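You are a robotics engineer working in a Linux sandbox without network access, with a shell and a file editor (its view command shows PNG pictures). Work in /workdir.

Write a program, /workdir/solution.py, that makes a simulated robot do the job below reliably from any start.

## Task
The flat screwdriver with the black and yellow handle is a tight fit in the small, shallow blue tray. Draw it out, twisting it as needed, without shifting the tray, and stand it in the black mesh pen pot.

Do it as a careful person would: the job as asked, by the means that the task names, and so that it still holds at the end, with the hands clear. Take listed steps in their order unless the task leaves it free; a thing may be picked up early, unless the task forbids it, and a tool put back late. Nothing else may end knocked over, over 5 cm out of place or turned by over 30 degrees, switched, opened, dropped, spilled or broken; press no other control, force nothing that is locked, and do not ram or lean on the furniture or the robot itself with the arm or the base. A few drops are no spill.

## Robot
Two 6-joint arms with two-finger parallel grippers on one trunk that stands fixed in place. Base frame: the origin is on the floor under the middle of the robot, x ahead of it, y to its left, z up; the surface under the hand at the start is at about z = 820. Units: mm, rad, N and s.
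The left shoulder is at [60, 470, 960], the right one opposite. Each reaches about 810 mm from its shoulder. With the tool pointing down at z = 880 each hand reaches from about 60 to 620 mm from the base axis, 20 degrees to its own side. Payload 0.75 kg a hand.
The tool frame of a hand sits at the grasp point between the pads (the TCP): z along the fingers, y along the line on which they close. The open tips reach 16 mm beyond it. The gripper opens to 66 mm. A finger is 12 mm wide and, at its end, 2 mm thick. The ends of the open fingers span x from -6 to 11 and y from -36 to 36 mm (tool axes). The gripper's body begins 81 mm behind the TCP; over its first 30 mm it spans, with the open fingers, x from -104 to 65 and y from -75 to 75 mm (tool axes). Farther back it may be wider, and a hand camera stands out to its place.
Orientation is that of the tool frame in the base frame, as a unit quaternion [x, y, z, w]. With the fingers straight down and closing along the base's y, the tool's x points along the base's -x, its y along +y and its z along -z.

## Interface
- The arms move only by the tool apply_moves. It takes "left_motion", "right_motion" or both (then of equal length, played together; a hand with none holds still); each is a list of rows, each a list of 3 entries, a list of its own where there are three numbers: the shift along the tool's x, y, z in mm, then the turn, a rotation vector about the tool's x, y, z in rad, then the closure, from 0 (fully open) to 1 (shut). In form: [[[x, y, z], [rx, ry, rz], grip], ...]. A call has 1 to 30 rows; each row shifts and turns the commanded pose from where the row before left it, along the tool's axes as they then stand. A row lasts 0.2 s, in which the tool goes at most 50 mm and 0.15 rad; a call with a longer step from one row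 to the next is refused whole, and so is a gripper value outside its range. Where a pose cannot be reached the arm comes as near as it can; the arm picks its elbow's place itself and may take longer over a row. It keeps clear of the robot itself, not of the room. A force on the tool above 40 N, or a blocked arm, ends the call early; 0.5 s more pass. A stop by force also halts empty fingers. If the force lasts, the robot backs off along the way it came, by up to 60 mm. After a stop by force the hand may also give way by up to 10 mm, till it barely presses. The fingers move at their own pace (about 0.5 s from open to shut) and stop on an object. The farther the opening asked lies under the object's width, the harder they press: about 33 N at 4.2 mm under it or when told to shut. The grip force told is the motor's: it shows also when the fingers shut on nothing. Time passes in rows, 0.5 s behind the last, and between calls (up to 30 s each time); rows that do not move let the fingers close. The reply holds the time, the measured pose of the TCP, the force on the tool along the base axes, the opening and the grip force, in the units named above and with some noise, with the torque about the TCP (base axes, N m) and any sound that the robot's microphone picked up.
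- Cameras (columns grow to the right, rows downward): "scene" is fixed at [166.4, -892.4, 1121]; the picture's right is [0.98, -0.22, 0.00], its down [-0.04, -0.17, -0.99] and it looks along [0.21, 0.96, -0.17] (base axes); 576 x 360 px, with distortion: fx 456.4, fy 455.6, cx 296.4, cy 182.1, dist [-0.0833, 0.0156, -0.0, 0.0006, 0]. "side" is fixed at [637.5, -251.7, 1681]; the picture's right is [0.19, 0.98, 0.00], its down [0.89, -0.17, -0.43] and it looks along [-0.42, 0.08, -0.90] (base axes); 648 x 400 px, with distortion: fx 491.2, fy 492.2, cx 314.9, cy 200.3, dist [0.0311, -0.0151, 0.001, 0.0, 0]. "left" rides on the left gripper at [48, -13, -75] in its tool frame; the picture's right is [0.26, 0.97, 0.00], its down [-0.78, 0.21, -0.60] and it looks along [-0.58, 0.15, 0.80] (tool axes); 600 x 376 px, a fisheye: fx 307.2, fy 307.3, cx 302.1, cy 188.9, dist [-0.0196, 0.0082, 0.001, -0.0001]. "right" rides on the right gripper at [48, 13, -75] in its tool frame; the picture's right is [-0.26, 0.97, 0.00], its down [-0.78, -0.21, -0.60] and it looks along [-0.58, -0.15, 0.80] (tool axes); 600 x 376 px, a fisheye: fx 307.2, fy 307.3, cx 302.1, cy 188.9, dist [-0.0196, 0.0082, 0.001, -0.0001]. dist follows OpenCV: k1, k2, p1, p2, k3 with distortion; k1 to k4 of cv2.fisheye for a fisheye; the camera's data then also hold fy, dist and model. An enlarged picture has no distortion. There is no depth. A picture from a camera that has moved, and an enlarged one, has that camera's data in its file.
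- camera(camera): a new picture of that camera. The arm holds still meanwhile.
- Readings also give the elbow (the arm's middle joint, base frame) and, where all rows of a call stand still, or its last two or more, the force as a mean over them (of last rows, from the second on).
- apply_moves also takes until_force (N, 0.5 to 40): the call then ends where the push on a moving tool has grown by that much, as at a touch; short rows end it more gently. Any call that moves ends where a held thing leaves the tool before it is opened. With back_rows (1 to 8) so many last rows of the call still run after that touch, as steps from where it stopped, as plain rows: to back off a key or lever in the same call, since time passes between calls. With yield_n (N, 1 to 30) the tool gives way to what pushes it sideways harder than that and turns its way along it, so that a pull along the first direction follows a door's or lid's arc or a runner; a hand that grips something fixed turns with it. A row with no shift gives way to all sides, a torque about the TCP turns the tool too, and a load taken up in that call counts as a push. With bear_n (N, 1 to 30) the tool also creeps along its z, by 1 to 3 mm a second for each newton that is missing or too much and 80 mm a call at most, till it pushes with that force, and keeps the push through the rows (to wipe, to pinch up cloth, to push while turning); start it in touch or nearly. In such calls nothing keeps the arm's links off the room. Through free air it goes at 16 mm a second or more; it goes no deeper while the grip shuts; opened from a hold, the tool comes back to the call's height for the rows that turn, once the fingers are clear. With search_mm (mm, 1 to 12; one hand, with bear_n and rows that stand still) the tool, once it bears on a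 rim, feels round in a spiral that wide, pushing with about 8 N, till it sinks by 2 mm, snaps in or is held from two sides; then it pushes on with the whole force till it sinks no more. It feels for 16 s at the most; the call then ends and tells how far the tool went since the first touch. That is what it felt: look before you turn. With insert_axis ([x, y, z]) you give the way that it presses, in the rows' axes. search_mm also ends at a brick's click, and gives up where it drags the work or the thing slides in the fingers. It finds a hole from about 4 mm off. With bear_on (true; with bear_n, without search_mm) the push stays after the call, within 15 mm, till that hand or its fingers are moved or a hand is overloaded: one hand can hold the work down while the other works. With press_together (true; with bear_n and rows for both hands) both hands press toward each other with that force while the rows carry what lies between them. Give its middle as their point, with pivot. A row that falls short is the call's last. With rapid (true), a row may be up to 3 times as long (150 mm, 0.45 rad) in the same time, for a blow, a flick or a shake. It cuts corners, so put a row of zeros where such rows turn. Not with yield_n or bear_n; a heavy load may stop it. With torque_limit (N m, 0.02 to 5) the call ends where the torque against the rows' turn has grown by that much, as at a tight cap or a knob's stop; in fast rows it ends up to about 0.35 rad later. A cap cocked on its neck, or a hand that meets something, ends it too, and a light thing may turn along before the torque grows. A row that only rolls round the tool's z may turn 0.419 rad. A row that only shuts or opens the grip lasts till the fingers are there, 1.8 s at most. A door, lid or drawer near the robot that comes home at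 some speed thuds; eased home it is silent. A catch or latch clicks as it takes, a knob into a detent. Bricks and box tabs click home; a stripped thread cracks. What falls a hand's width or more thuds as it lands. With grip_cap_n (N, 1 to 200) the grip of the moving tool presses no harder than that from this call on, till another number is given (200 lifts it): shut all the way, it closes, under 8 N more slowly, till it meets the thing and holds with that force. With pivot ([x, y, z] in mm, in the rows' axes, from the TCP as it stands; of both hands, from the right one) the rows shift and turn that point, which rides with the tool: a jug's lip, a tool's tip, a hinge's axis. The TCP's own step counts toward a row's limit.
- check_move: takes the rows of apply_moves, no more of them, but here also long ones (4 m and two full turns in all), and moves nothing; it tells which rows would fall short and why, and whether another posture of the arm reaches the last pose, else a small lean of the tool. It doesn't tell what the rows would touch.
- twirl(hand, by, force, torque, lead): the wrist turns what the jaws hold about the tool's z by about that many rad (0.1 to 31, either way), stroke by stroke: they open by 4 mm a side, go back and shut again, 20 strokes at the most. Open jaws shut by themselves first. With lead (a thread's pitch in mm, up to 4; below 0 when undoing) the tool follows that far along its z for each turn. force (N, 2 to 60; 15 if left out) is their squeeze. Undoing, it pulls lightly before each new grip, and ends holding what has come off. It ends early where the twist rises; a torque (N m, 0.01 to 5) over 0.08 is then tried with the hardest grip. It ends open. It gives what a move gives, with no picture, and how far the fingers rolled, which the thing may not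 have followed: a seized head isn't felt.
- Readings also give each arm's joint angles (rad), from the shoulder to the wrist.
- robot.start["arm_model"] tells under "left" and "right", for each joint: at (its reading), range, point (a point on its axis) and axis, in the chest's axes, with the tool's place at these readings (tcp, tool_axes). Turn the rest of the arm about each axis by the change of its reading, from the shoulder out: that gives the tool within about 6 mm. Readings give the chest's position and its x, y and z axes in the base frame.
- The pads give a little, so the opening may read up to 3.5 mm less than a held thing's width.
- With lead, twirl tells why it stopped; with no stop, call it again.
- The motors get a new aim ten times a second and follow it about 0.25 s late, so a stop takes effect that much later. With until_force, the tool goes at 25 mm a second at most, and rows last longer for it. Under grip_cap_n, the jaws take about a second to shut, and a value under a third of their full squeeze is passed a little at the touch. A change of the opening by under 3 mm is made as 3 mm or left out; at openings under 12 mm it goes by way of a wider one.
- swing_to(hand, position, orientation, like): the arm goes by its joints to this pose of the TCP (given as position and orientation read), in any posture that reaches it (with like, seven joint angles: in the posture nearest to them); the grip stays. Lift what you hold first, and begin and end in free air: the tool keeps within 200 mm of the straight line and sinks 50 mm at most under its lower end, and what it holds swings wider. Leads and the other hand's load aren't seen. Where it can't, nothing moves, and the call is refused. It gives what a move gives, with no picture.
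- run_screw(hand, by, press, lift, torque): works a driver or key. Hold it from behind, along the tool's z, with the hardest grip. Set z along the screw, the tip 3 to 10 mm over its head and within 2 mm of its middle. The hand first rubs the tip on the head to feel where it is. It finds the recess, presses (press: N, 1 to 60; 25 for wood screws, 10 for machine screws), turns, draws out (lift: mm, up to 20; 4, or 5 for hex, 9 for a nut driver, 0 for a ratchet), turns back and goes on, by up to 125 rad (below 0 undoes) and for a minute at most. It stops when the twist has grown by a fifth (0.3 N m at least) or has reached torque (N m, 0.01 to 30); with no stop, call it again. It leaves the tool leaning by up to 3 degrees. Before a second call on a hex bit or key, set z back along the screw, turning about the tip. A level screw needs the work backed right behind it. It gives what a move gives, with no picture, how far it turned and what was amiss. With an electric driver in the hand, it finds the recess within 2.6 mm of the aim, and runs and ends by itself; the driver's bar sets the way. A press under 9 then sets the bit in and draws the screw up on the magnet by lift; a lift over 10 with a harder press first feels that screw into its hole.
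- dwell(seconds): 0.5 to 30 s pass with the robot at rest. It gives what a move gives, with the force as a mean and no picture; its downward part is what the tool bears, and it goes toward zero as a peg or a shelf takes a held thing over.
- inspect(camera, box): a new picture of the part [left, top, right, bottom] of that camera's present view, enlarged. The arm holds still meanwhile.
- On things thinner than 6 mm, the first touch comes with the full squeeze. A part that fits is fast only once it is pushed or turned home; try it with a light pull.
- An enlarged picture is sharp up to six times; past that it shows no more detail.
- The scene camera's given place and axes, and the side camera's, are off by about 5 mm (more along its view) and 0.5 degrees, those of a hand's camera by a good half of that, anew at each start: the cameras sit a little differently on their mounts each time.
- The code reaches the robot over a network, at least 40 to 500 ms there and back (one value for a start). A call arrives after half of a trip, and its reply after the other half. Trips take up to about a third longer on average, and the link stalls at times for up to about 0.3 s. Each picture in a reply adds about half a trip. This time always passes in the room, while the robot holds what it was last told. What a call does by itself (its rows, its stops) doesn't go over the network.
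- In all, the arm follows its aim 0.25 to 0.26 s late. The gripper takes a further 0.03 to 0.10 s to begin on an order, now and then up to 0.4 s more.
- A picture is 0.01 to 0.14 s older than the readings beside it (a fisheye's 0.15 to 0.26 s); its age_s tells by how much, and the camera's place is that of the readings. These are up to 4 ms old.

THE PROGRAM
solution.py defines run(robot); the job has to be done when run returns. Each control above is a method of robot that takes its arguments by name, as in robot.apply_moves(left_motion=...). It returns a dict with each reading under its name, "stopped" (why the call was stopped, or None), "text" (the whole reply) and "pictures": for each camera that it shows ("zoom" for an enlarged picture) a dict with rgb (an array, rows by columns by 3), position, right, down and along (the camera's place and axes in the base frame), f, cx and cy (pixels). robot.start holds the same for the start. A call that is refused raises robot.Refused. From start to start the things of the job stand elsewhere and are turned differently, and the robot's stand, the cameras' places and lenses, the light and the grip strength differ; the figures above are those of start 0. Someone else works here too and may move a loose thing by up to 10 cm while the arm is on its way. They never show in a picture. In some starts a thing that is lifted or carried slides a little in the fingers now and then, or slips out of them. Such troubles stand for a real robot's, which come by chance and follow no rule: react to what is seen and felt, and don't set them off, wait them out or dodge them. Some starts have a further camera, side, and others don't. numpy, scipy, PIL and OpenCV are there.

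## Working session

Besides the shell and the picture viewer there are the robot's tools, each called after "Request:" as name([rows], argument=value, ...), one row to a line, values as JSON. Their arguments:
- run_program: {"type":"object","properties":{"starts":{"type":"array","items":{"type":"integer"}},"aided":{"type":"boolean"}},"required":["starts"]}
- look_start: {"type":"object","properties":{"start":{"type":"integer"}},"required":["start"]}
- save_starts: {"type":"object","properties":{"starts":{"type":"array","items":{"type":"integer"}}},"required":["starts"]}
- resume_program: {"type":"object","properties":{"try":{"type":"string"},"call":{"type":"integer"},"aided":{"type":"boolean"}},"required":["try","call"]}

Start 0 reads:
t: 0.0
left_position: [287.6, 38.1, 1055.5]
left_orientation: [0.0, 1.0, 0.007, -0.004]
left_force: [0.4, -0.3, -0.2]
left_ft_torque: [0.01, 0.02, 0.0]
left_opening: 65.9
left_grasp_force: 0.1
left_joint angles: [1.086, 0.506, 0.0, 0.857, 0.0, 1.792, 1.084]
left_elbow: [151.9, 294.8, 1193.0]
right_position: [366.9, -383.3, 1120.6]
right_orientation: [-0.001, 1.0, -0.003, -0.003]
right_force: [-0.2, 0.2, -0.1]
right_ft_torque: [-0.02, 0.01, 0.01]
right_opening: 65.9
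right_grasp_force: 0.0
right_joint angles: [0.278, -0.112, 0.0, 1.497, -0.002, 1.766, 0.274]
right_elbow: [84.8, -463.0, 1264.9]
chest position: [0.0, 0.1, 960.0]
chest axes: [[1.0, 0.0, 0.0], [0.0, 1.0, 0.0], [0.0, 0.0, 1.0]]
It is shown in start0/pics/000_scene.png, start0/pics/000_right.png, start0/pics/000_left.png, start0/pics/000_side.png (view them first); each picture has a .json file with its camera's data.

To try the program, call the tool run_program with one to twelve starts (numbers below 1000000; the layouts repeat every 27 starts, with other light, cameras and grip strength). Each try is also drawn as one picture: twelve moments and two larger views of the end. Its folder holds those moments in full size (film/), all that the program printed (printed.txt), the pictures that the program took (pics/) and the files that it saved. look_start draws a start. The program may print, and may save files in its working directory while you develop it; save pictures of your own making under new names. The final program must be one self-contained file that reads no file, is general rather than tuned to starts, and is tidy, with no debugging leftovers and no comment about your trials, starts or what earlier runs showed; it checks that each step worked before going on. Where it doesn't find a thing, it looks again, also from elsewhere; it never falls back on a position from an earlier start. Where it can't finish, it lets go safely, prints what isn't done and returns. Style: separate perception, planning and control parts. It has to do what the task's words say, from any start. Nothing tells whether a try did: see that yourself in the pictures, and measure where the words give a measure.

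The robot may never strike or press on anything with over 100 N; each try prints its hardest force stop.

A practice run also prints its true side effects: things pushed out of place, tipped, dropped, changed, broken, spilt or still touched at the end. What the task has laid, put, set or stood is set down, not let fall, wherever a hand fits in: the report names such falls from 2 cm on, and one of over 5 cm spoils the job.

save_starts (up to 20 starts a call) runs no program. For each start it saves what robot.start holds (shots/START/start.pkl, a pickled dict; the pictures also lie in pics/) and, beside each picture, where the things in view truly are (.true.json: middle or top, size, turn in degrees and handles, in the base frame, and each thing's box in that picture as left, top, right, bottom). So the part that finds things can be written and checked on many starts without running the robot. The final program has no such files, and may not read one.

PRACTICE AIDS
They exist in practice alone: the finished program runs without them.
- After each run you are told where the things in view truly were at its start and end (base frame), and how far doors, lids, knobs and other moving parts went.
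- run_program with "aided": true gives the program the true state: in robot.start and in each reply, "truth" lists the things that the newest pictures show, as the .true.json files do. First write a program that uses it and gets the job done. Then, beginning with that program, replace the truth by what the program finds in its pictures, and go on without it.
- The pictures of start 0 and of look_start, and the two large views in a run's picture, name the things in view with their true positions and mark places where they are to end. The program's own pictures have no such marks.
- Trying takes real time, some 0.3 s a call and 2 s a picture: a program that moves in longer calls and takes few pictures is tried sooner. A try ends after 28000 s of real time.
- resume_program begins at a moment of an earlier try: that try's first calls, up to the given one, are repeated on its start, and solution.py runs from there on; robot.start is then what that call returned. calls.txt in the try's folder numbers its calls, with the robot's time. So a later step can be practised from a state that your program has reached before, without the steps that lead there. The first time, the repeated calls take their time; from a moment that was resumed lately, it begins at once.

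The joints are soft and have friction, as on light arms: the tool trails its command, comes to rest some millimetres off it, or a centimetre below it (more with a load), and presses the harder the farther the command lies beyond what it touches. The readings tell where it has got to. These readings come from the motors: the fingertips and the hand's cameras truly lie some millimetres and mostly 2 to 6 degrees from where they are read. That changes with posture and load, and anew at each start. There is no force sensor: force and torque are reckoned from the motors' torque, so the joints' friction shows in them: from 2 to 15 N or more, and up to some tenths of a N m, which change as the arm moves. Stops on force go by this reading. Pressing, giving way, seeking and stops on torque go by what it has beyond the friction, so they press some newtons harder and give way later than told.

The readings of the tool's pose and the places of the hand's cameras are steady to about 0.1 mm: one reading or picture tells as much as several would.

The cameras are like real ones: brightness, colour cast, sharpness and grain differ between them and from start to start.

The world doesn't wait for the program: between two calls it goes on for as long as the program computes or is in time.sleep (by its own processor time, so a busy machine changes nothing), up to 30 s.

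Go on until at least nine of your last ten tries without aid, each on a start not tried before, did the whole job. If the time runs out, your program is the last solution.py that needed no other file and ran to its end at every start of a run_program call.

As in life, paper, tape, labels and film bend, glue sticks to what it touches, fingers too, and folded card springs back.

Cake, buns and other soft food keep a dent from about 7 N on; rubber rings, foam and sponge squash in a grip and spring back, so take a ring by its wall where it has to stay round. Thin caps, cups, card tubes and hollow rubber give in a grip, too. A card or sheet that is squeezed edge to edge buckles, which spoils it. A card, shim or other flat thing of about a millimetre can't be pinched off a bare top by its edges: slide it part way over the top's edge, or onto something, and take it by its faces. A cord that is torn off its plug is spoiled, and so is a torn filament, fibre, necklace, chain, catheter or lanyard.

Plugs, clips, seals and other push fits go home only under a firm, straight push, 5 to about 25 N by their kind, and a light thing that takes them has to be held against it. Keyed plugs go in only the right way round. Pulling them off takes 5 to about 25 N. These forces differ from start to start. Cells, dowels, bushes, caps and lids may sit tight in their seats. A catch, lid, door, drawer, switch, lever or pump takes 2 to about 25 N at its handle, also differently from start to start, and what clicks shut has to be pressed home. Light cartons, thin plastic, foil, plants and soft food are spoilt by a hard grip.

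```bash
cd /workdir && ls -laR . | head -50 && cat start0/pics/*.json && nproc && free -g && python3 -c "import cv2, scipy, numpy; print(cv2.__version__, scipy.__version__, numpy.__version__)"
```

```text
.:
total 16
drwxr-xr-x  4 agent agent 4096 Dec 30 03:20 .
drwxr-xr-x 22 root  root  4096 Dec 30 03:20 ..
drwxr-xr-x  2 agent agent 4096 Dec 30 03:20 pics
drwxr-xr-x  3 agent agent 4096 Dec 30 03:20 start0

./pics:
total 8
drwxr-xr-x 2 agent agent 4096 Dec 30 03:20 .
drwxr-xr-x 4 agent agent 4096 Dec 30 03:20 ..

./start0:
total 12
drwxr-xr-x 3 agent agent 4096 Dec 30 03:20 .
drwxr-xr-x 4 agent agent 4096 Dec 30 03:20 ..
drwxr-xr-x 2 agent agent 4096 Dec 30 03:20 pics

./start0/pics:
total 1324
drwxr-xr-x 2 agent agent   4096 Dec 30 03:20 .
drwxr-xr-x 3 agent agent   4096 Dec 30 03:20 ..
-rw-r--r-- 1 agent agent    269 Jan  1  1970 000_left.json
-rw-r--r-- 1 agent agent 334211 Jan  1  1970 000_left.png
-rw-r--r-- 1 agent agent    274 Jan  1  1970 000_right.json
-rw-r--r-- 1 agent agent 346135 Jan  1  1970 000_right.png
-rw-r--r-- 1 agent agent    271 Jan  1  1970 000_scene.json
-rw-r--r-- 1 agent agent 299482 Jan  1  1970 000_scene.png
-rw-r--r-- 1 agent agent    269 Jan  1  1970 000_side.json
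-rw-r--r-- 1 agent agent 343335 Jan  1  1970 000_side.png
{"position": [239.9, 24.2, 1130.6], "right": [-0.2553, 0.9668, 0.0153], "down": [0.78, 0.1965, 0.5941], "along": [0.5714, 0.1636, -0.8043], "f": 307.2, "cx": 302.1, "cy": 188.9, "fy": 307.3, "dist": [-0.0196, 0.0082, 0.001, -0.0001], "model": "fisheye", "age_s": 0.177}{"position": [319.6, -369.7, 1195.3], "right": [0.2541, 0.9672, -0.0064], "down": [0.7806, -0.2012, 0.5917], "along": [0.571, -0.1554, -0.8062], "f": 307.2, "cx": 302.1, "cy": 188.9, "fy": 307.3, "dist": [-0.0196, 0.0082, 0.001, -0.0001], "model": "fisheye", "age_s": 0.225}{"position": [166.4, -892.4, 1121.0], "right": [0.9762, -0.217, 0.0], "down": [-0.0373, -0.1679, -0.9851], "along": [0.2138, 0.9616, -0.172], "f": 456.4, "cx": 296.4, "cy": 182.1, "fy": 455.6, "dist": [-0.0833, 0.0156, -0.0, 0.0006, 0], "model": "radial", "age_s": 0.115}{"position": [637.5, -251.7, 1681.0], "right": [0.191, 0.9816, 0.0], "down": [0.8878, -0.1728, -0.4266], "along": [-0.4188, 0.0815, -0.9044], "f": 491.2, "cx": 314.9, "cy": 200.3, "fy": 492.2, "dist": [0.0311, -0.0151, 0.001, 0.0, 0], "model": "radial", "age_s": 0.107}2
               total        used        free      shared  buff/cache   available
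Mem:               3           0           3           0           0           3
Swap:              0           0           0
4.12.0 1.16.1 2.3.5
```

View /workdir/start0/pics/000_scene.png

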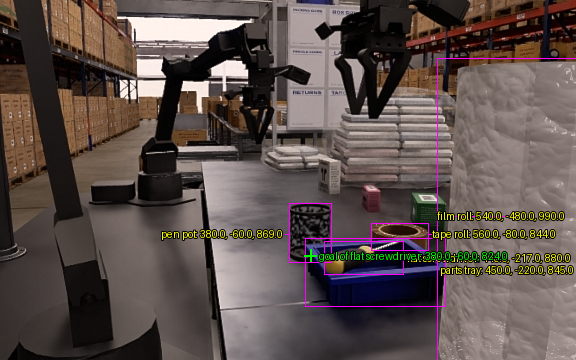

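View /workdir/start0/pics/000_right.png

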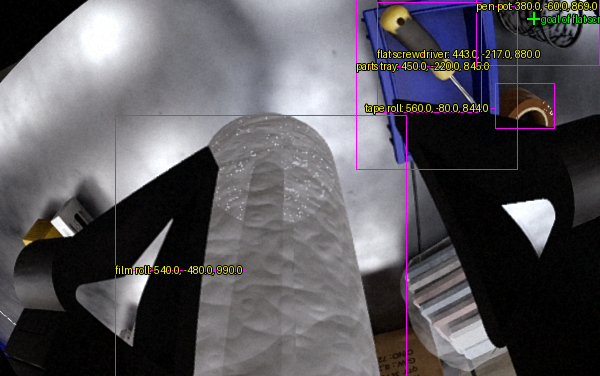

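View /workdir/start0/pics/000_left.png

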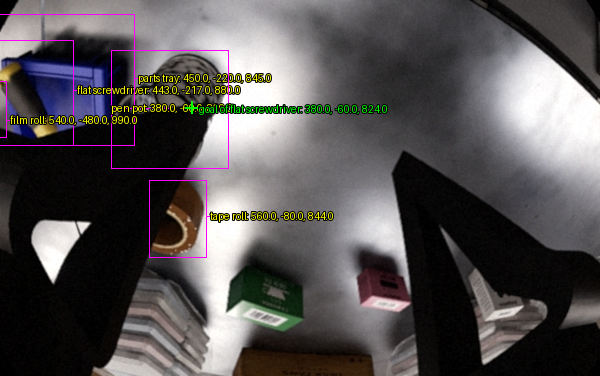

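View /workdir/start0/pics/000_side.png

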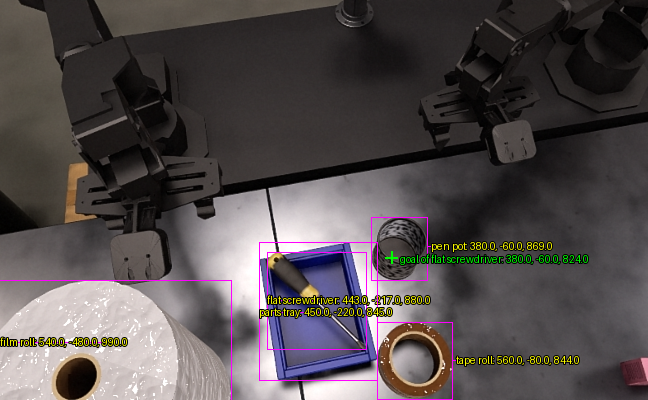

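Request:
save_starts(starts=[0,1,2,3,4,5,6,7,8,9,10,11,12,13,14,15,16,17,18,19])

```text
shots/0: start.pkl, pics/000_scene.true.json, pics/000_right.true.json, pics/000_left.true.json, pics/000_side.true.json
shots/1: start.pkl, pics/000_scene.true.json, pics/000_right.true.json, pics/000_left.true.json, pics/000_side.true.json
shots/2: start.pkl, pics/000_scene.true.json, pics/000_right.true.json, pics/000_left.true.json, pics/000_side.true.json
start 3: the simulator could not run this start; take another
shots/4: start.pkl, pics/000_scene.true.json, pics/000_right.true.json, pics/000_left.true.json, pics/000_side.true.json
shots/5: start.pkl, pics/000_scene.true.json, pics/000_right.true.json, pics/000_left.true.json, pics/000_side.true.json
shots/6: start.pkl, pics/000_scene.true.json, pics/000_right.true.json, pics/000_left.true.json, pics/000_side.true.json
shots/7: start.pkl, pics/000_scene.true.json, pics/000_right.true.json, pics/000_left.true.json, pics/000_side.true.json
start 8: the simulator could not run this start; take another
shots/9: start.pkl, pics/000_scene.true.json, pics/000_right.true.json, pics/000_left.true.json, pics/000_side.true.json
shots/10: start.pkl, pics/000_scene.true.json, pics/000_right.true.json, pics/000_left.true.json, pics/000_side.true.json
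shots/11: start.pkl, pics/000_scene.true.json, pics/000_right.true.json, pics/000_left.true.json, pics/000_side.true.json
shots/12: start.pkl, pics/000_scene.true.json, pics/000_right.true.json, pics/000_left.true.json, pics/000_side.true.json
shots/13: start.pkl, pics/000_scene.true.json, pics/000_right.true.json, pics/000_left.true.json, pics/000_side.true.json
shots/14: start.pkl, pics/000_scene.true.json, pics/000_right.true.json, pics/000_left.true.json, pics/000_side.true.json
shots/15: start.pkl, pics/000_scene.true.json, pics/000_right.true.json, pics/000_left.true.json, pics/000_side.true.json
shots/16: start.pkl, pics/000_scene.true.json, pics/000_right.true.json, pics/000_left.true.json, pics/000_side.true.json
shots/17: start.pkl, pics/000_scene.true.json, pics/000_right.true.json, pics/000_left.true.json, pics/000_side.true.json
start 18: the simulator could not run this start; take another
shots/19: start.pkl, pics/000_scene.true.json, pics/000_right.true.json, pics/000_left.true.json, pics/000_side.true.json
```

Request:
save_starts(starts=[20,21,22,23,24,25,26])

```text
start 20: the simulator could not run this start; take another
shots/21: start.pkl, pics/000_scene.true.json, pics/000_right.true.json, pics/000_left.true.json, pics/000_side.true.json
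shots/22: start.pkl, pics/000_scene.true.json, pics/000_right.true.json, pics/000_left.true.json, pics/000_side.true.json
shots/23: start.pkl, pics/000_scene.true.json, pics/000_right.true.json, pics/000_left.true.json, pics/000_side.true.json
shots/24: start.pkl, pics/000_scene.true.json, pics/000_right.true.json, pics/000_left.true.json, pics/000_side.true.json
shots/25: start.pkl, pics/000_scene.true.json, pics/000_right.true.json, pics/000_left.true.json, pics/000_side.true.json
shots/26: start.pkl, pics/000_scene.true.json, pics/000_right.true.json, pics/000_left.true.json, pics/000_side.true.json
```

```bash
cd /workdir && ls shots/0 shots/0/pics && cat shots/0/pics/000_side.true.json && python3 -c "
import pickle
s=pickle.load(open('shots/0/start.pkl','rb'))
for k,v in s.items():
    if k=='pictures':
        for c,p in v.items(): print(c,{a:(b.shape if a=='rgb' else b) for a,b in p.items()})
    else: print(k,':',v)
"
```

```text
shots/0:
pics
start.pkl

shots/0/pics:
000_left.json
000_left.png
000_left.true.json
000_right.json
000_right.png
000_right.true.json
000_scene.json
000_scene.png
000_scene.true.json
000_side.json
000_side.png
000_side.true.json
{"time_s": 0.0, "things": [{"name": "flat screwdriver", "centre": [443.0, -217.0, 880.0], "size": [214.0, 34.0, 31.0], "yaw": 35.0, "tilt": 13, "foot_top_z": [860.0, 900.0], "handles": [[393.0, -251.0, 878.0]], "box": [267, 252, 366, 349]}, {"name": "desk pen pot", "top": [380.0, -60.0, 824.0], "size": [55.0, 55.0], "yaw": 89.0}, {"name": "parts tray", "centre": [450.0, -220.0, 845.0], "size": [200.0, 160.0, 50.0], "yaw": 0.0, "tilt": 0, "foot_top_z": [820.0, 870.0], "handles": [[356.0, -220.0, 864.0], [544.0, -220.0, 864.0]], "box": [259, 242, 377, 380]}, {"name": "pen pot", "centre": [380.0, -60.0, 869.0], "size":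 [80.0, 80.0, 98.0], "yaw": 89.0, "tilt": 0, "foot_top_z": [820.0, 918.0], "box": [371, 217, 427, 280]}, {"name": "film roll", "centre": [540.0, -480.0, 990.0], "size": [199.0, 199.0, 340.0], "yaw": 0.0, "tilt": 0, "foot_top_z": [820.0, 1160.0], "box": [-21, 280, 231, 407]}, {"name": "tape roll", "centre": [560.0, -80.0, 844.0], "size": [111.0, 111.0, 48.0], "yaw": 0.0, "tilt": 0, "foot_top_z": [820.0, 868.0], "box": [377, 322, 452, 399]}]}stopped : None
text : t: 0.0
left_position: [287.6, 38.1, 1055.5]
left_orientation: [0.0, 1.0, 0.007, -0.004]
left_force: [0.4, -0.3, -0.2]
left_ft_torque: [0.01, 0.02, 0.0]
left_opening: 65.9
left_grasp_force: 0.1
left_joint angles: [1.086, 0.506, 0.0, 0.857, 0.0, 1.792, 1.084]
left_elbow: [151.9, 294.8, 1193.0]
right_position: [366.9, -383.3, 1120.6]
right_orientation: [-0.001, 1.0, -0.003, -0.003]
right_force: [-0.2, 0.2, -0.1]
right_ft_torque: [-0.02, 0.01, 0.01]
right_opening: 65.9
right_grasp_force: 0.0
right_joint angles: [0.278, -0.112, 0.0, 1.497, -0.002, 1.766, 0.274]
right_elbow: [84.8, -463.0, 1264.9]
chest position: [0.0, 0.1, 960.0]
chest axes: [[1.0, 0.0, 0.0], [0.0, 1.0, 0.0], [0.0, 0.0, 1.0]]
t : 0.0
left_position : [287.6, 38.1, 1055.5]
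left_orientation : [0.0, 1.0, 0.007, -0.004]
left_force : [0.4, -0.3, -0.2]
left_ft_torque : [0.01, 0.02, 0.0]
left_opening : 65.9
left_grasp_force : 0.1
left_joint angles : [1.086, 0.506, 0.0, 0.857, 0.0, 1.792, 1.084]
left_elbow : [151.9, 294.8, 1193.0]
right_position : [366.9, -383.3, 1120.6]
right_orientation : [-0.001, 1.0, -0.003, -0.003]
right_force : [-0.2, 0.2, -0.1]
right_ft_torque : [-0.02, 0.01, 0.01]
right_opening : 65.9
right_grasp_force : 0.0
right_joint angles : [0.278, -0.112, 0.0, 1.497, -0.002, 1.766, 0.274]
right_elbow : [84.8, -463.0, 1264.9]
chest position : [0.0, 0.1, 960.0]
chest axes : [[1.0, 0.0, 0.0], [0.0, 1.0, 0.0], [0.0, 0.0, 1.0]]
scene {'position': array([ 166.4, -892.4, 1121. ]), 'right': array([ 0.9762, -0.217 ,  0.    ]), 'down': array([-0.0373, -0.1679, -0.9851]), 'along': array([ 0.2138,  0.9616, -0.172 ]), 'f': 456.4, 'cx': 296.4, 'cy': 182.1, 'fy': 455.6, 'dist': array([-0.0833,  0.0156, -0.    ,  0.0006,  0.    ]), 'model': 'radial', 'age_s': 0.115, 'rgb': (360, 576, 3)}
right {'position': array([ 319.6, -369.7, 1195.3]), 'right': array([ 0.2541,  0.9672, -0.0064]), 'down': array([ 0.7806, -0.2012,  0.5917]), 'along': array([ 0.571 , -0.1554, -0.8062]), 'f': 307.2, 'cx': 302.1, 'cy': 188.9, 'fy': 307.3, 'dist': array([-0.0196,  0.0082,  0.001 , -0.0001]), 'model': 'fisheye', 'age_s': 0.225, 'rgb': (376, 600, 3)}
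left {'position': array([ 239.9,   24.2, 1130.6]), 'right': array([-0.2553,  0.9668,  0.0153]), 'down': array([0.78  , 0.1965, 0.5941]), 'along': array([ 0.5714,  0.1636, -0.8043]), 'f': 307.2, 'cx': 302.1, 'cy': 188.9, 'fy': 307.3, 'dist': array([-0.0196,  0.0082,  0.001 , -0.0001]), 'model': 'fisheye', 'age_s': 0.177, 'rgb': (376, 600, 3)}
side {'position': array([ 637.5, -251.7, 1681. ]), 'right': array([0.191 , 0.9816, 0.    ]), 'down': array([ 0.8878, -0.1728, -0.4266]), 'along': array([-0.4188,  0.0815, -0.9044]), 'f': 491.2, 'cx': 314.9, 'cy': 200.3, 'fy': 492.2, 'dist': array([ 0.0311, -0.0151,  0.001 ,  0.    ,  0.    ]), 'model': 'radial', 'age_s': 0.107, 'rgb': (400, 648, 3)}
arm_model : {'left': {'at': [1.08577, 0.50684, 0.0, 0.85713, 0.00052, 1.7928, 1.0842], 'range': [[-3.05433, 3.05433], [-1.81514, 1.22173], [0.0, 0.0], [0.03491, 3.10669], [-3.05433, 3.05433], [-1.8326, 2.19911], [-3.05433, 3.05433]], 'point': [[60.0, 470.0, -48.0], [60.0, 470.0, 0.0], [60.0, 470.0, 0.0], [152.2, 295.1, 233.4], [243.4, 122.0, 274.5], [289.1, 35.4, 295.0], [288.3, 36.8, 190.3]], 'axis': [[0.0, 0.0, -1.0], [0.8847, 0.4662, 0.0], [0.0, 0.0, 0.0], [0.8847, 0.4662, 0.0], [-0.4563, 0.8658, -0.2054], [0.8847, 0.4661, -0.0005], [0.0076, -0.0132, 0.9999]], 'slides': [False, False, False, False, False, False, False], 'tcp': [287.6, 38.0, 95.3], 'tool_axes': [[-1.0, 0.0008, 0.0068], [0.0009, 0.9999, 0.0132], [-0.0068, 0.0132, -0.9999]]}, 'right': {'at': [0.27698, -0.11118, 0.0, 1.49662, -0.00244, 1.76575, 0.27384], 'range': [[-3.05433, 3.05433], [-1.81514, 1.22173], [0.0, 0.0], [0.03491, 3.10669], [-3.05433, 3.05433], [-1.8326, 2.19911], [-3.05433, 3.05433]], 'point': [[60.0, -470.0, -48.1], [60.0, -470.0, 0.0], [60.0, -470.0, 0.0], [84.9, -462.9, 304.8], [274.0, -409.2, 341.6], [368.5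, -382.3, 360.1], [367.6, -382.8, 255.3]], 'axis': [[0.0, 0.0, 1.0], [-0.2735, 0.9619, 0.0], [0.0, 0.0, 0.0], [-0.2735, 0.9619, 0.0], [0.9454, 0.2688, 0.1844], [-0.2731, 0.962, -0.0025], [-0.0086, -0.005, -1.0]], 'slides': [False, False, False, False, False, False, False], 'tcp': [366.9, -383.3, 160.3], 'tool_axes': [[-1.0, -0.0019, 0.0078], [-0.0019, 1.0, -0.005], [-0.0078, -0.005, -1.0]]}}
```

```bash
cd /workdir && python3 -c "
import json,glob,os,pickle
for s in sorted(int(x) for x in os.listdir('shots')):
    th={}
    for f in glob.glob(f'shots/{s}/pics/*.true.json'):
        d=json.load(open(f))
        if isinstance(d,dict): d=d.get('things',d)
        for t in d:
            th[t['name']]=t
    st=pickle.load(open(f'shots/{s}/start.pkl','rb'))
    print(s, list(st['pictures']), st['left_position'], st['right_position'], st['pictures']['scene']['position'])
    for n,t in th.items(): print('    ',{k:v for k,v in t.items() if k!='box'})
" | head -150
```

```text
0 ['scene', 'right', 'left', 'side'] [287.6, 38.1, 1055.5] [366.9, -383.3, 1120.6] [ 166.4 -892.4 1121. ]
     {'name': 'flat screwdriver', 'centre': [443.0, -217.0, 880.0], 'size': [214.0, 34.0, 31.0], 'yaw': 35.0, 'tilt': 13, 'foot_top_z': [860.0, 900.0], 'handles': [[393.0, -251.0, 878.0]]}
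     {'name': 'desk pen pot', 'top': [380.0, -60.0, 824.0], 'size': [55.0, 55.0], 'yaw': 89.0}
     {'name': 'parts tray', 'centre': [450.0, -220.0, 845.0], 'size': [200.0, 160.0, 50.0], 'yaw': 0.0, 'tilt': 0, 'foot_top_z': [820.0, 870.0], 'handles': [[356.0, -220.0, 864.0], [544.0, -220.0, 864.0]]}
     {'name': 'pen pot', 'centre': [380.0, -60.0, 869.0], 'size': [80.0, 80.0, 98.0], 'yaw': 89.0, 'tilt': 0, 'foot_top_z': [820.0, 918.0]}
     {'name': 'film roll', 'centre': [540.0, -480.0, 990.0], 'size': [199.0, 199.0, 340.0], 'yaw': 0.0, 'tilt': 0, 'foot_top_z': [820.0, 1160.0]}
     {'name': 'tape roll', 'centre': [560.0, -80.0, 844.0], 'size': [111.0, 111.0, 48.0], 'yaw': 0.0, 'tilt': 0, 'foot_top_z': [820.0, 868.0]}
1 ['scene', 'right', 'left', 'side'] [352.5, 28.6, 1007.2] [303.1, -183.3, 1076.1] [1021.4 -335.5 1219. ]
     {'name': 'flat screwdriver', 'centre': [443.0, -217.0, 880.0], 'size': [214.0, 34.0, 31.0], 'yaw': 35.0, 'tilt': 13, 'foot_top_z': [860.0, 900.0], 'handles': [[393.0, -251.0, 878.0]]}
     {'name': 'desk pen pot', 'top': [341.0, 37.0, 824.0], 'size': [55.0, 55.0], 'yaw': 38.0}
     {'name': 'parts tray', 'centre': [450.0, -220.0, 845.0], 'size': [200.0, 160.0, 50.0], 'yaw': 0.0, 'tilt': 0, 'foot_top_z': [820.0, 870.0], 'handles': [[356.0, -220.0, 864.0], [544.0, -220.0, 864.0]]}
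     {'name': 'pen pot', 'centre': [341.0, 37.0, 869.0], 'size': [80.0, 80.0, 98.0], 'yaw': 38.0, 'tilt': 0, 'foot_top_z': [820.0, 918.0]}
     {'name': 'tape roll', 'centre': [560.0, -80.0, 844.0], 'size': [111.0, 111.0, 48.0], 'yaw': 0.0, 'tilt': 0, 'foot_top_z': [820.0, 868.0]}
     {'name': 'film roll', 'centre': [540.0, -480.0, 990.0], 'size': [199.0, 199.0, 340.0], 'yaw': 0.0, 'tilt': 0, 'foot_top_z': [820.0, 1160.0]}
     {'name': 'tea box', 'centre': [720.0, 100.0, 855.0], 'size': [120.0, 65.0, 70.0], 'yaw': 70.0, 'tilt': 0, 'foot_top_z': [820.0, 890.0]}
     {'name': 'soap box', 'centre': [650.0, 300.0, 850.0], 'size': [90.0, 35.0, 60.0], 'yaw': 80.0, 'tilt': 0, 'foot_top_z': [820.0, 880.0]}
2 ['scene', 'right', 'left', 'side'] [394.0, 221.7, 1010.3] [355.5, -679.0, 996.0] [-191.7  436.3 1379.4]
     {'name': 'flat screwdriver', 'centre': [543.0, -117.0, 880.0], 'size': [214.0, 34.0, 31.0], 'yaw': 35.0, 'tilt': 13, 'foot_top_z': [860.0, 900.0], 'handles': [[493.0, -151.0, 878.0]]}
     {'name': 'desk pen pot', 'top': [562.0, 270.0, 824.0], 'size': [55.0, 55.0], 'yaw': -54.0}
     {'name': 'parts tray', 'centre': [550.0, -120.0, 845.0], 'size': [200.0, 160.0, 50.0], 'yaw': 0.0, 'tilt': 0, 'foot_top_z': [820.0, 870.0], 'handles': [[456.0, -120.0, 864.0], [644.0, -120.0, 864.0]]}
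     {'name': 'pen pot', 'centre': [562.0, 270.0, 869.0], 'size': [80.0, 80.0, 98.0], 'yaw': -54.0, 'tilt': 0, 'foot_top_z': [820.0, 918.0]}
     {'name': 'soap box', 'centre': [750.0, 400.0, 850.0], 'size': [90.0, 35.0, 60.0], 'yaw': 80.0, 'tilt': 0, 'foot_top_z': [820.0, 880.0]}
     {'name': 'tape roll', 'centre': [660.0, 20.0, 844.0], 'size': [111.0, 111.0, 48.0], 'yaw': 0.0, 'tilt': 0, 'foot_top_z': [820.0, 868.0]}
     {'name': 'tea box', 'centre': [630.0, -900.0, 855.0], 'size': [120.0, 65.0, 70.0], 'yaw': -20.0, 'tilt': 0, 'foot_top_z': [820.0, 890.0]}
     {'name': 'film roll', 'centre': [640.0, -380.0, 990.0], 'size': [199.0, 199.0, 340.0], 'yaw': 0.0, 'tilt': 0, 'foot_top_z': [820.0, 1160.0]}
4 ['scene', 'right', 'left', 'side'] [345.1, 79.0, 1008.6] [300.5, -739.4, 1007.4] [1301.2 -369.4 1243.5]
     {'name': 'flat screwdriver', 'centre': [493.0, -217.0, 880.0], 'size': [214.0, 34.0, 31.0], 'yaw': 35.0, 'tilt': 13, 'foot_top_z': [860.0, 900.0], 'handles': [[443.0, -251.0, 878.0]]}
     {'name': 'desk pen pot', 'top': [362.0, 143.0, 824.0], 'size': [55.0, 55.0], 'yaw': 160.0}
     {'name': 'parts tray', 'centre': [500.0, -220.0, 845.0], 'size': [200.0, 160.0, 50.0], 'yaw': 0.0, 'tilt': 0, 'foot_top_z': [820.0, 870.0], 'handles': [[406.0, -220.0, 864.0], [594.0, -220.0, 864.0]]}
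     {'name': 'pen pot', 'centre': [362.0, 143.0, 869.0], 'size': [80.0, 80.0, 98.0], 'yaw': 160.0, 'tilt': 0, 'foot_top_z': [820.0, 918.0]}
     {'name': 'soap box', 'centre': [550.0, -860.0, 850.0], 'size': [90.0, 35.0, 60.0], 'yaw': 5.0, 'tilt': 0, 'foot_top_z': [820.0, 880.0]}
     {'name': 'tape roll', 'centre': [610.0, -80.0, 844.0], 'size': [111.0, 111.0, 48.0], 'yaw': 0.0, 'tilt': 0, 'foot_top_z': [820.0, 868.0]}
     {'name': 'film roll', 'centre': [590.0, -480.0, 990.0], 'size': [199.0, 199.0, 340.0], 'yaw': 0.0, 'tilt': 0, 'foot_top_z': [820.0, 1160.0]}
     {'name': 'tea box', 'centre': [580.0, -1000.0, 855.0], 'size': [120.0, 65.0, 70.0], 'yaw': -20.0, 'tilt': 0, 'foot_top_z': [820.0, 890.0]}
5 ['scene', 'right', 'left', 'side'] [348.9, 231.3, 1055.1] [351.6, -39.9, 1032.4] [ 218.7  782.5 1284.7]
     {'name': 'flat screwdriver', 'centre': [493.0, -117.0, 880.0], 'size': [214.0, 34.0, 31.0], 'yaw': 35.0, 'tilt': 13, 'foot_top_z': [860.0, 900.0], 'handles': [[443.0, -151.0, 878.0]]}
     {'name': 'desk pen pot', 'top': [419.0, 321.0, 824.0], 'size': [55.0, 55.0], 'yaw': -135.0}
     {'name': 'parts tray', 'centre': [500.0, -120.0, 845.0], 'size': [200.0, 160.0, 50.0], 'yaw': 0.0, 'tilt': 0, 'foot_top_z': [820.0, 870.0], 'handles': [[406.0, -120.0, 864.0], [594.0, -120.0, 864.0]]}
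     {'name': 'pen pot', 'centre': [419.0, 321.0, 869.0], 'size': [80.0, 80.0, 98.0], 'yaw': -135.0, 'tilt': 0, 'foot_top_z': [820.0, 918.0]}
     {'name': 'tape roll', 'centre': [610.0, 20.0, 844.0], 'size': [111.0, 111.0, 48.0], 'yaw': 0.0, 'tilt': 0, 'foot_top_z': [820.0, 868.0]}
     {'name': 'film roll', 'centre': [590.0, -380.0, 990.0], 'size': [199.0, 199.0, 340.0], 'yaw': 0.0, 'tilt': 0, 'foot_top_z': [820.0, 1160.0]}
     {'name': 'soap box', 'centre': [700.0, 400.0, 850.0], 'size': [90.0, 35.0, 60.0], 'yaw': 80.0, 'tilt': 0, 'foot_top_z': [820.0, 880.0]}
6 ['scene', 'right', 'left', 'side'] [269.6, 108.1, 1085.4] [299.6, -189.7, 1123.8] [ 556.6  712.8 1124.4]
     {'name': 'flat screwdriver', 'centre': [493.0, -217.0, 880.0], 'size': [214.0, 34.0, 31.0], 'yaw': 35.0, 'tilt': 13, 'foot_top_z': [860.0, 900.0], 'handles': [[443.0, -251.0, 878.0]]}
     {'name': 'desk pen pot', 'top': [362.0, 141.0, 824.0], 'size': [55.0, 55.0], 'yaw': 121.0}
     {'name': 'parts tray', 'centre': [500.0, -220.0, 845.0], 'size': [200.0, 160.0, 50.0], 'yaw': 0.0, 'tilt': 0, 'foot_top_z': [820.0, 870.0], 'handles': [[406.0, -220.0, 864.0], [594.0, -220.0, 864.0]]}
     {'name': 'pen pot', 'centre': [362.0, 141.0, 869.0], 'size': [80.0, 80.0, 98.0], 'yaw': 121.0, 'tilt': 0, 'foot_top_z': [820.0, 918.0]}
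     {'name': 'tape roll', 'centre': [610.0, -80.0, 844.0], 'size': [111.0, 111.0, 48.0], 'yaw': 0.0, 'tilt': 0, 'foot_top_z': [820.0, 868.0]}
     {'name': 'film roll', 'centre': [590.0, -480.0, 990.0], 'size': [199.0, 199.0, 340.0], 'yaw': 0.0, 'tilt': 0, 'foot_top_z': [820.0, 1160.0]}
7 ['scene', 'right', 'left', 'side'] [329.1, 132.0, 1037.1] [308.7, -729.6, 1003.7] [1274.  -293.1 1319.7]
     {'name': 'flat screwdriver', 'centre': [493.0, -167.0, 880.0], 'size': [214.0, 34.0, 31.0], 'yaw': 35.0, 'tilt': 13, 'foot_top_z': [860.0, 900.0], 'handles': [[443.0, -201.0, 878.0]]}
     {'name': 'desk pen pot', 'top': [428.0, 120.0, 824.0], 'size': [55.0, 55.0], 'yaw': 29.0}
     {'name': 'parts tray', 'centre': [500.0, -170.0, 845.0], 'size': [200.0, 160.0, 50.0], 'yaw': 0.0, 'tilt': 0, 'foot_top_z': [820.0, 870.0], 'handles': [[406.0, -170.0, 864.0], [594.0, -170.0, 864.0]]}
     {'name': 'pen pot', 'centre': [428.0, 120.0, 869.0], 'size': [80.0, 80.0, 98.0], 'yaw': 29.0, 'tilt': 0, 'foot_top_z': [820.0, 918.0]}
     {'name': 'soap box', 'centre': [550.0, -810.0, 850.0], 'size': [90.0, 35.0, 60.0], 'yaw': 5.0, 'tilt': 0, 'foot_top_z': [820.0, 880.0]}
     {'name': 'tape roll', 'centre': [610.0, -30.0, 844.0], 'size': [111.0, 111.0, 48.0], 'yaw': 0.0, 'tilt': 0, 'foot_top_z': [820.0, 868.0]}
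     {'name': 'tea box', 'centre': [580.0, -950.0, 855.0], 'size': [120.0, 65.0, 70.0], 'yaw': -20.0, 'tilt': 0, 'foot_top_z': [820.0, 890.0]}
     {'name': 'film roll', 'centre': [590.0, -430.0, 990.0], 'size': [199.0, 199.0, 340.0], 'yaw': 0.0, 'tilt': 0, 'foot_top_z': [820.0, 1160.0]}
9 ['scene', 'right', 'left', 'side'] [349.0, 61.3, 1008.2] [351.1, -302.9, 1052.8] [  92.1 -732.9 1167.7]
     {'name': 'flat screwdriver', 'centre': [543.0, -217.0, 880.0], 'size': [214.0, 34.0, 31.0], 'yaw': 35.0, 'tilt': 13, 'foot_top_z': [860.0, 900.0], 'handles': [[493.0, -251.0, 878.0]]}
     {'name': 'desk pen pot', 'top': [495.0, -11.0, 824.0], 'size': [55.0, 55.0], 'yaw': 71.0}
     {'name': 'parts tray', 'centre': [550.0, -220.0, 845.0], 'size': [200.0, 160.0, 50.0], 'yaw': 0.0, 'tilt': 0, 'foot_top_z': [820.0, 870.0], 'handles': [[456.0, -220.0, 864.0], [644.0, -220.0, 864.0]]}
     {'name': 'pen pot', 'centre': [495.0, -11.0, 869.0], 'size': [80.0, 80.0, 98.0], 'yaw': 71.0, 'tilt': 0, 'foot_top_z': [820.0, 918.0]}
     {'name': 'film roll', 'centre': [640.0, -480.0, 990.0], 'size': [199.0, 199.0, 340.0], 'yaw': 0.0, 'tilt': 0, 'foot_top_z': [820.0, 1160.0]}
     {'name': 'tape roll', 'centre': [660.0, -80.0, 844.0], 'size': [111.0, 111.0, 48.0], 'yaw': 0.0, 'tilt': 0, 'foot_top_z': [820.0, 868.0]}
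10 ['scene', 'right', 'left', 'side'] [351.7, 39.4, 1007.9] [372.2, -271.9, 1052.8] [1044.4 -324.  1275.3]
     {'name': 'flat screwdriver', 'centre': [493.0, -217.0, 880.0], 'size': [214.0, 34.0, 31.0], 'yaw': 35.0, 'tilt': 13, 'foot_top_z': [860.0, 900.0], 'handles': [[443.0, -251.0, 878.0]]}
     {'name': 'desk pen pot', 'top': [456.0, -46.0, 824.0], 'size': [55.0, 55.0], 'yaw': -104.0}
     {'name': 'parts tray', 'centre': [500.0, -220.0, 845.0], 'size': [200.0, 160.0, 50.0], 'yaw': 0.0, 'tilt': 0, 'foot_top_z': [820.0, 870.0], 'handles': [[406.0, -220.0, 864.0], [594.0, -220.0, 864.0]]}
     {'name': 'pen pot', 'centre': [456.0, -46.0, 869.0], 'size': [80.0, 80.0, 98.0], 'yaw': -104.0, 'tilt': 0, 'foot_top_z': [820.0, 918.0]}
     {'name': 'film roll', 'centre': [590.0, -480.0, 990.0], 'size': [199.0, 199.0, 340.0], 'yaw': 0.0, 'tilt': 0, 'foot_top_z': [820.0, 1160.0]}
     {'name': 'tape roll', 'centre': [610.0, -80.0, 844.0], 'size': [111.0, 111.0, 48.0], 'yaw': 0.0, 'tilt': 0, 'foot_top_z': [820.0, 868.0]}
11 ['scene', 'right', 'left', 'side'] [396.1, 241.9, 1041.3] [362.5, -669.4, 998.6] [ 651.5  731.1 1363.7]
     {'name': 'flat screwdriver', 'centre': [543.0, -117.0, 880.0], 'size': [214.0, 34.0, 31.0], 'yaw': 35.0, 'tilt': 13, 'foot_top_z': [860.0, 900.0], 'handles': [[493.0, -151.0, 878.0]]}
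     {'name': 'desk pen pot', 'top': [534.0, 301.0, 824.0], 'size': [55.0, 55.0], 'yaw': 142.0}
     {'name': 'parts tray', 'centre': [550.0, -120.0, 845.0], 'size': [200.0, 160.0, 50.0], 'yaw': 0.0, 'tilt': 0, 'foot_top_z': [820.0, 870.0], 'handles': [[456.0, -120.0, 864.0], [644.0, -120.0, 864.0]]}
     {'name': 'pen pot', 'centre': [534.0, 301.0, 869.0], 'size': [80.0, 80.0, 98.0], 'yaw': 142.0, 'tilt': 0, 'foot_top_z': [820.0, 918.0]}
     {'name': 'soap box', 'centre': [750.0, 400.0, 850.0], 'size': [90.0, 35.0, 60.0], 'yaw': 80.0, 'tilt': 0, 'foot_top_z': [820.0, 880.0]}
     {'name': 'tea box', 'centre': [630.0, -900.0, 855.0], 'size': [120.0, 65.0, 70.0], 'yaw': -20.0, 'tilt': 0, 'foot_top_z': [820.0, 890.0]}
     {'name': 'tape roll', 'centre': [660.0, 20.0, 844.0], 'size': [111.0, 111.0, 48.0], 'yaw': 0.0, 'tilt': 0, 'foot_top_z': [820.0, 868.0]}
     {'name': 'film roll', 'centre': [638.0, -380.0, 990.0], 'size': [199.0, 199.0, 340.0], 'yaw': 2.0, 'tilt': 0, 'foot_top_z': [820.0, 1160.0]}
12 ['scene', 'right', 'left', 'side'] [326.7, 137.9, 1059.5] [332.8, -120.1, 1051.7] [ 392.7  755.5 1101.3]
     {'name': 'flat screwdriver', 'centre': [443.0, -217.0, 880.0], 'size': [214.0, 34.0, 31.0], 'yaw': 35.0, 'tilt': 13, 'foot_top_z': [860.0, 900.0], 'handles': [[393.0, -251.0, 878.0]]}
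     {'name': 'desk pen pot', 'top': [503.0, 185.0, 824.0], 'size': [55.0, 55.0], 'yaw': -32.0}
     {'name': 'parts tray', 'centre': [450.0, -220.0, 845.0], 'size': [200.0, 160.0, 50.0], 'yaw': 0.0, 'tilt': 0, 'foot_top_z': [820.0, 870.0], 'handles': [[356.0, -220.0, 864.0], [544.0, -220.0, 864.0]]}
     {'name': 'pen pot', 'centre': [503.0, 185.0, 869.0], 'size': [80.0, 80.0, 98.0], 'yaw': -32.0, 'tilt': 0, 'foot_top_z': [820.0, 918.0]}
     {'name': 'tape roll', 'centre': [560.0, -80.0, 844.0], 'size': [111.0, 111.0, 48.0], 'yaw': 0.0, 'tilt': 0, 'foot_top_z': [820.0, 868.0]}
     {'name': 'film roll', 'centre': [540.0, -480.0, 990.0], 'size': [199.0, 199.0, 340.0], 'yaw': 0.0, 'tilt': 0, 'foot_top_z': [820.0, 1160.0]}
     {'name': 'soap box', 'centre': [650.0, 300.0, 850.0], 'size': [90.0, 35.0, 60.0], 'yaw': 80.0, 'tilt': 0, 'foot_top_z': [820.0, 880.0]}
     {'name': 'tea box', 'centre': [720.0, 100.0, 855.0], 'size': [120.0, 65.0, 70.0], 'yaw': 70.0, 'tilt': 0, 'foot_top_z': [820.0, 890.0]}
13 ['scene', 'right', 'left', 'side'] [274.5, 94.1, 1063.1] [320.5, -150.6, 1059.7] [ 697.2  545.6 1257.4]
     {'name': 'flat screwdriver', 'centre': [443.0, -217.0, 880.0], 'size': [214.0, 34.0, 31.0], 'yaw': 35.0, 'tilt': 13, 'foot_top_z': [860.0, 900.0], 'handles': [[393.0, -251.0, 878.0]]}
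     {'name': 'desk pen pot', 'top': [465.0, 112.0, 824.0], 'size': [55.0, 55.0], 'yaw': -103.0}
     {'name': 'parts tray', 'centre': [450.0, -220.0, 845.0], 'size': [200.0, 160.0, 50.0], 'yaw': 0.0, 'tilt': 0, 'foot_top_z': [820.0, 870.0], 'handles': [[356.0, -220.0, 864.0], [544.0, -220.0, 864.0]]}
     {'name': 'pen pot', 'centre': [465.0, 112.0, 869.0], 'size': [80.0, 80.0, 98.0], 'yaw': -103.0, 'tilt': 0, 'foot_top_z': [820.0, 918.0]}
     {'name': 'tape roll', 'centre': [560.0, -80.0, 844.0], 'size': [111.0, 111.0, 48.0], 'yaw': 0.0, 'tilt': 0, 'foot_top_z': [820.0, 868.0]}
     {'name': 'film roll', 'centre': [540.0, -480.0, 990.0], 'size': [199.0, 199.0, 340.0], 'yaw': 0.0, 'tilt': 0, 'foot_top_z': [820.0, 1160.0]}
14 ['scene', 'right', 'left', 'side'] [327.6, 134.2, 1009.9] [372.8, -189.1, 1009.6] [ 987.8 -443.3 1234.3]
     {'name': 'flat screwdriver', 'centre': [443.0, -167.0, 880.0], 'size': [214.0, 34.0, 31.0], 'yaw': 35.0, 'tilt': 13, 'foot_top_z': [860.0, 900.0], 'handles': [[393.0, -201.0, 878.0]]}
     {'name': 'desk pen pot', 'top': [526.0, 134.0, 824.0], 'size': [55.0, 55.0], 'yaw': 120.0}
     {'name': 'parts tray', 'centre': [450.0, -170.0, 845.0], 'size': [200.0, 160.0, 50.0], 'yaw': 0.0, 'tilt': 0, 'foot_top_z': [820.0, 870.0], 'handles': [[356.0, -170.0, 864.0], [544.0, -170.0, 864.0]]}
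     {'name': 'pen pot', 'centre': [526.0, 134.0, 869.0], 'size': [80.0, 80.0, 98.0], 'yaw': 120.0, 'tilt': 0, 'foot_top_z': [820.0, 918.0]}
     {'name': 'tape roll', 'centre': [560.0, -30.0, 844.0], 'size': [111.0, 111.0, 48.0], 'yaw': 0.0, 'tilt': 0, 'foot_top_z': [820.0, 868.0]}
     {'name': 'film roll', 'centre': [540.0, -430.0, 990.0], 'size': [199.0, 199.0, 340.0], 'yaw': 0.0, 'tilt': 0, 'foot_top_z': [820.0, 1160.0]}
     {'name': 'soap box', 'centre': [650.0, 350.0, 850.0], 'size': [90.0, 35.0, 60.0], 'yaw': 80.0, 'tilt': 0, 'foot_top_z': [820.0, 880.0]}
     {'name': 'tea box', 'centre': [720.0, 150.0, 855.0], 'size': [120.0, 65.0, 70.0], 'yaw': 70.0, 'tilt': 0, 'foot_top_z': [820.0, 890.0]}
15 ['scene', 'right', 'left', 'side'] [348.1, 62.0, 1008.3] [348.7, -232.0, 1080.3] [ 320.2  577.  1247.4]
     {'name': 'flat screwdriver', 'centre': [493.0, -167.0, 880.0], 'size': [214.0, 34.0, 31.0], 'yaw': 35.0, 'tilt': 13, 'foot_top_z': [860.0, 900.0], 'handles': [[443.0, -201.0, 878.0]]}
     {'name': 'desk pen pot', 'top': [425.0, -11.0, 824.0], 'size': [55.0, 55.0], 'yaw': -39.0}
     {'name': 'parts tray', 'centre': [500.0, -170.0, 845.0], 'size': [200.0, 160.0, 50.0], 'yaw': 0.0, 'tilt': 0, 'foot_top_z': [820.0, 870.0], 'handles': [[406.0, -170.0, 864.0], [594.0, -170.0, 864.0]]}
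     {'name': 'pen pot', 'centre': [425.0, -11.0, 869.0], 'size': [80.0, 80.0, 98.0], 'yaw': -39.0, 'tilt': 0, 'foot_top_z': [820.0, 918.0]}
     {'name': 'tape roll', 'centre': [610.0, -30.0, 844.0], 'size': [111.0, 111.0, 48.0], 'yaw': 0.0, 'tilt': 0, 'foot_top_z': [820.0, 868.0]}
     {'name': 'film roll', 'centre': [590.0, -430.0, 990.0], 'size': [199.0, 199.0, 340.0], 'yaw': 0.0, 'tilt': 0, 'foot_top_z': [820.0, 1160.0]}
16 ['scene', 'right', 'left', 'side'] [326.8, 135.6, 1010.4] [411.2, -257.7, 1032.4] [ 293.2 -829.5 1184.9]
     {'name': 'flat screwdriver', 'centre': [443.0, -167.0, 880.0], 'size': [214.0, 34.0, 31.0], 'yaw': 35.0, 'tilt': 13, 'foot_top_z': [860.0, 900.0], 'handles': [[393.0, -201.0, 878.0]]}
     {'name': 'desk pen pot', 'top': [275.0, 107.0, 824.0], 'size': [55.0, 55.0], 'yaw': -42.0}
     {'name': 'parts tray', 'centre': [450.0, -170.0, 845.0], 'size': [200.0, 160.0, 50.0], 'yaw': 0.0, 'tilt': 0, 'foot_top_z': [820.0, 870.0], 'handles': [[356.0, -170.0, 864.0], [544.0, -170.0, 864.0]]}
     {'name': 'pen pot', 'centre': [275.0, 107.0, 869.0], 'size': [80.0, 80.0, 98.0], 'yaw': -42.0, 'tilt': 0, 'foot_top_z': [820.0, 918.0]}
     {'name': 'film roll', 'centre': [540.0, -429.0, 990.0], 'size': [199.0, 199.0, 340.0], 'yaw': -1.0, 'tilt': 0, 'foot_top_z': [820.0, 1160.0]}
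     {'name': 'tape roll', 'centre': [560.0, -30.0, 844.0], 'size': [111.0, 111.0, 48.0], 'yaw': 0.0, 'tilt': 0, 'foot_top_z': [820.0, 868.0]}
     {'name': 'soap box', 'centre': [650.0, 350.0, 850.0], 'size': [90.0, 35.0, 60.0], 'yaw': 80.0, 'tilt': 0, 'foot_top_z': [820.0, 880.0]}
     {'name': 'tea box', 'centre': [720.0, 150.0, 855.0], 'size': [120.0, 65.0, 70.0], 'yaw': 70.0, 'tilt': 0, 'foot_top_z': [820.0, 890.0]}
17 ['scene', 'right', 'left', 'side'] [330.2, 129.2, 1010.3] [303.2, -183.8, 1101.9] [ 292.6 -714.6 1190.1]
     {'name': 'flat screwdriver', 'centre': [543.0, -167.0, 880.0], 'size': [214.0, 34.0, 31.0], 'yaw': 35.0, 'tilt': 13, 'foot_top_z': [860.0, 900.0], 'handles': [[493.0, -201.0, 878.0]]}
     {'name': 'desk pen pot', 'top': [542.0, 60.0, 824.0], 'size': [55.0, 55.0], 'yaw': -87.0}
     {'name': 'parts tray', 'centre': [550.0, -170.0, 845.0], 'size': [200.0, 160.0, 50.0], 'yaw': 0.0, 'tilt': 0, 'foot_top_z': [820.0, 870.0], 'handles': [[456.0, -170.0, 864.0], [644.0, -170.0, 864.0]]}
     {'name': 'pen pot', 'centre': [542.0, 60.0, 869.0], 'size': [80.0, 80.0, 98.0], 'yaw': -87.0, 'tilt': 0, 'foot_top_z': [820.0, 918.0]}
     {'name': 'tape roll', 'centre': [660.0, -30.0, 844.0], 'size': [111.0, 111.0, 48.0], 'yaw': 0.0, 'tilt': 0, 'foot_top_z': [820.0, 868.0]}
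     {'name': 'film roll', 'centre': [640.0, -430.0, 990.0], 'size': [199.0, 199.0, 340.0], 'yaw': 0.0, 'tilt': 0, 'foot_top_z': [820.0, 1160.0]}
19 ['scene', 'right', 'left', 'side'] [338.2, 104.5, 1009.5] [364.9, -204.7, 1042.6] [ 669.6  558.2 1283.4]
     {'name': 'flat screwdriver', 'centre': [543.0, -217.0, 880.0], 'size': [214.0, 34.0, 31.0], 'yaw': 35.0, 'tilt': 13, 'foot_top_z': [860.0, 900.0], 'handles': [[493.0, -251.0, 878.0]]}
     {'name': 'desk pen pot', 'top': [484.0, 43.0, 824.0], 'size': [55.0, 55.0], 'yaw': -159.0}
     {'name': 'parts tray', 'centre': [550.0, -220.0, 845.0], 'size': [200.0, 160.0, 50.0], 'yaw': 0.0, 'tilt': 0, 'foot_top_z': [820.0, 870.0], 'handles': [[456.0, -220.0, 864.0], [644.0, -220.0, 864.0]]}
     {'name': 'pen pot', 'centre': [484.0, 43.0, 869.0], 'size': [80.0, 80.0, 98.0], 'yaw': -159.0, 'tilt': 0, 'foot_top_z': [820.0, 918.0]}
     {'name': 'tape roll', 'centre': [660.0, -80.0, 844.0], 'size': [111.0, 111.0, 48.0], 'yaw': 0.0, 'tilt': 0, 'foot_top_z': [820.0, 868.0]}
     {'name': 'film roll', 'centre': [640.0, -480.0, 990.0], 'size': [199.0, 199.0, 340.0], 'yaw': 0.0, 'tilt': 0, 'foot_top_z': [820.0, 1160.0]}
21 ['scene', 'right', 'left', 'side'] [323.3, 144.7, 1010.7] [321.7, -719.0, 1032.6] [1602.3 -245.6 1526. ]
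     {'name': 'flat screwdriver', 'centre': [493.0, -217.0, 880.0], 'size': [214.0, 34.0, 31.0], 'yaw': 35.0, 'tilt': 13, 'foot_top_z': [860.0, 900.0], 'handles': [[443.0, -251.0, 878.0]]}
     {'name': 'desk pen pot', 'top': [407.0, 213.0, 824.0], 'size': [55.0, 55.0], 'yaw': -94.0}
     {'name': 'parts tray', 'centre': [500.0, -220.0, 845.0], 'size': [200.0, 160.0, 50.0], 'yaw': 0.0, 'tilt': 0, 'foot_top_z': [820.0, 870.0], 'handles': [[406.0, -220.0, 864.0], [594.0, -220.0, 864.0]]}
     {'name': 'pen pot', 'centre': [407.0, 213.0, 869.0], 'size': [80.0, 80.0, 98.0], 'yaw': -94.0, 'tilt': 0, 'foot_top_z': [820.0, 918.0]}
     {'name': 'soap box', 'centre': [700.0, 300.0, 850.0], 'size': [90.0, 35.0, 60.0], 'yaw': 80.0, 'tilt': 0, 'foot_top_z': [820.0, 880.0]}
     {'name': 'film roll', 'centre': [589.0, -484.0, 990.0], 'size': [199.0, 199.0, 340.0], 'yaw': 3.0, 'tilt': 0, 'foot_top_z': [820.0, 1160.0]}
     {'name': 'tape roll', 'centre': [610.0, -80.0, 844.0], 'size': [111.0, 111.0, 48.0], 'yaw': 0.0, 'tilt': 0, 'foot_top_z': [820.0, 868.0]}
     {'name': 'tea box', 'centre': [580.0, -1000.0, 855.0], 'size': [120.0, 65.0, 70.0], 'yaw': -20.0, 'tilt': 0, 'foot_top_z': [820.0, 890.0]}
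22 ['scene', 'right', 'left', 'side'] [265.6, 117.5, 1084.6] [327.0, -135.8, 1056.4] [ 245.2 1056.1 1251. ]
     {'name': 'flat screwdriver', 'centre': [493.0, -217.0, 880.0], 'size': [214.0, 34.0, 31.0], 'yaw': 35.0, 'tilt': 13, 'foot_top_z': [860.0, 900.0], 'handles': [[443.0, -251.0, 878.0]]}
     {'name': 'desk pen pot', 'top': [520.0, 191.0, 824.0], 'size': [55.0, 55.0], 'yaw': -162.0}
     {'name': 'parts tray', 'centre': [500.0, -220.0, 845.0], 'size': [200.0, 160.0, 50.0], 'yaw': 0.0, 'tilt': 0, 'foot_top_z': [820.0, 870.0], 'handles': [[406.0, -220.0, 864.0], [594.0, -220.0, 864.0]]}
     {'name': 'pen pot', 'centre': [520.0, 191.0, 869.0], 'size': [80.0, 80.0, 98.0], 'yaw': -162.0, 'tilt': 0, 'foot_top_z': [820.0, 918.0]}Exception ignored on flushing sys.stdout:
BrokenPipeError: [Errno 32] Broken pipe
```

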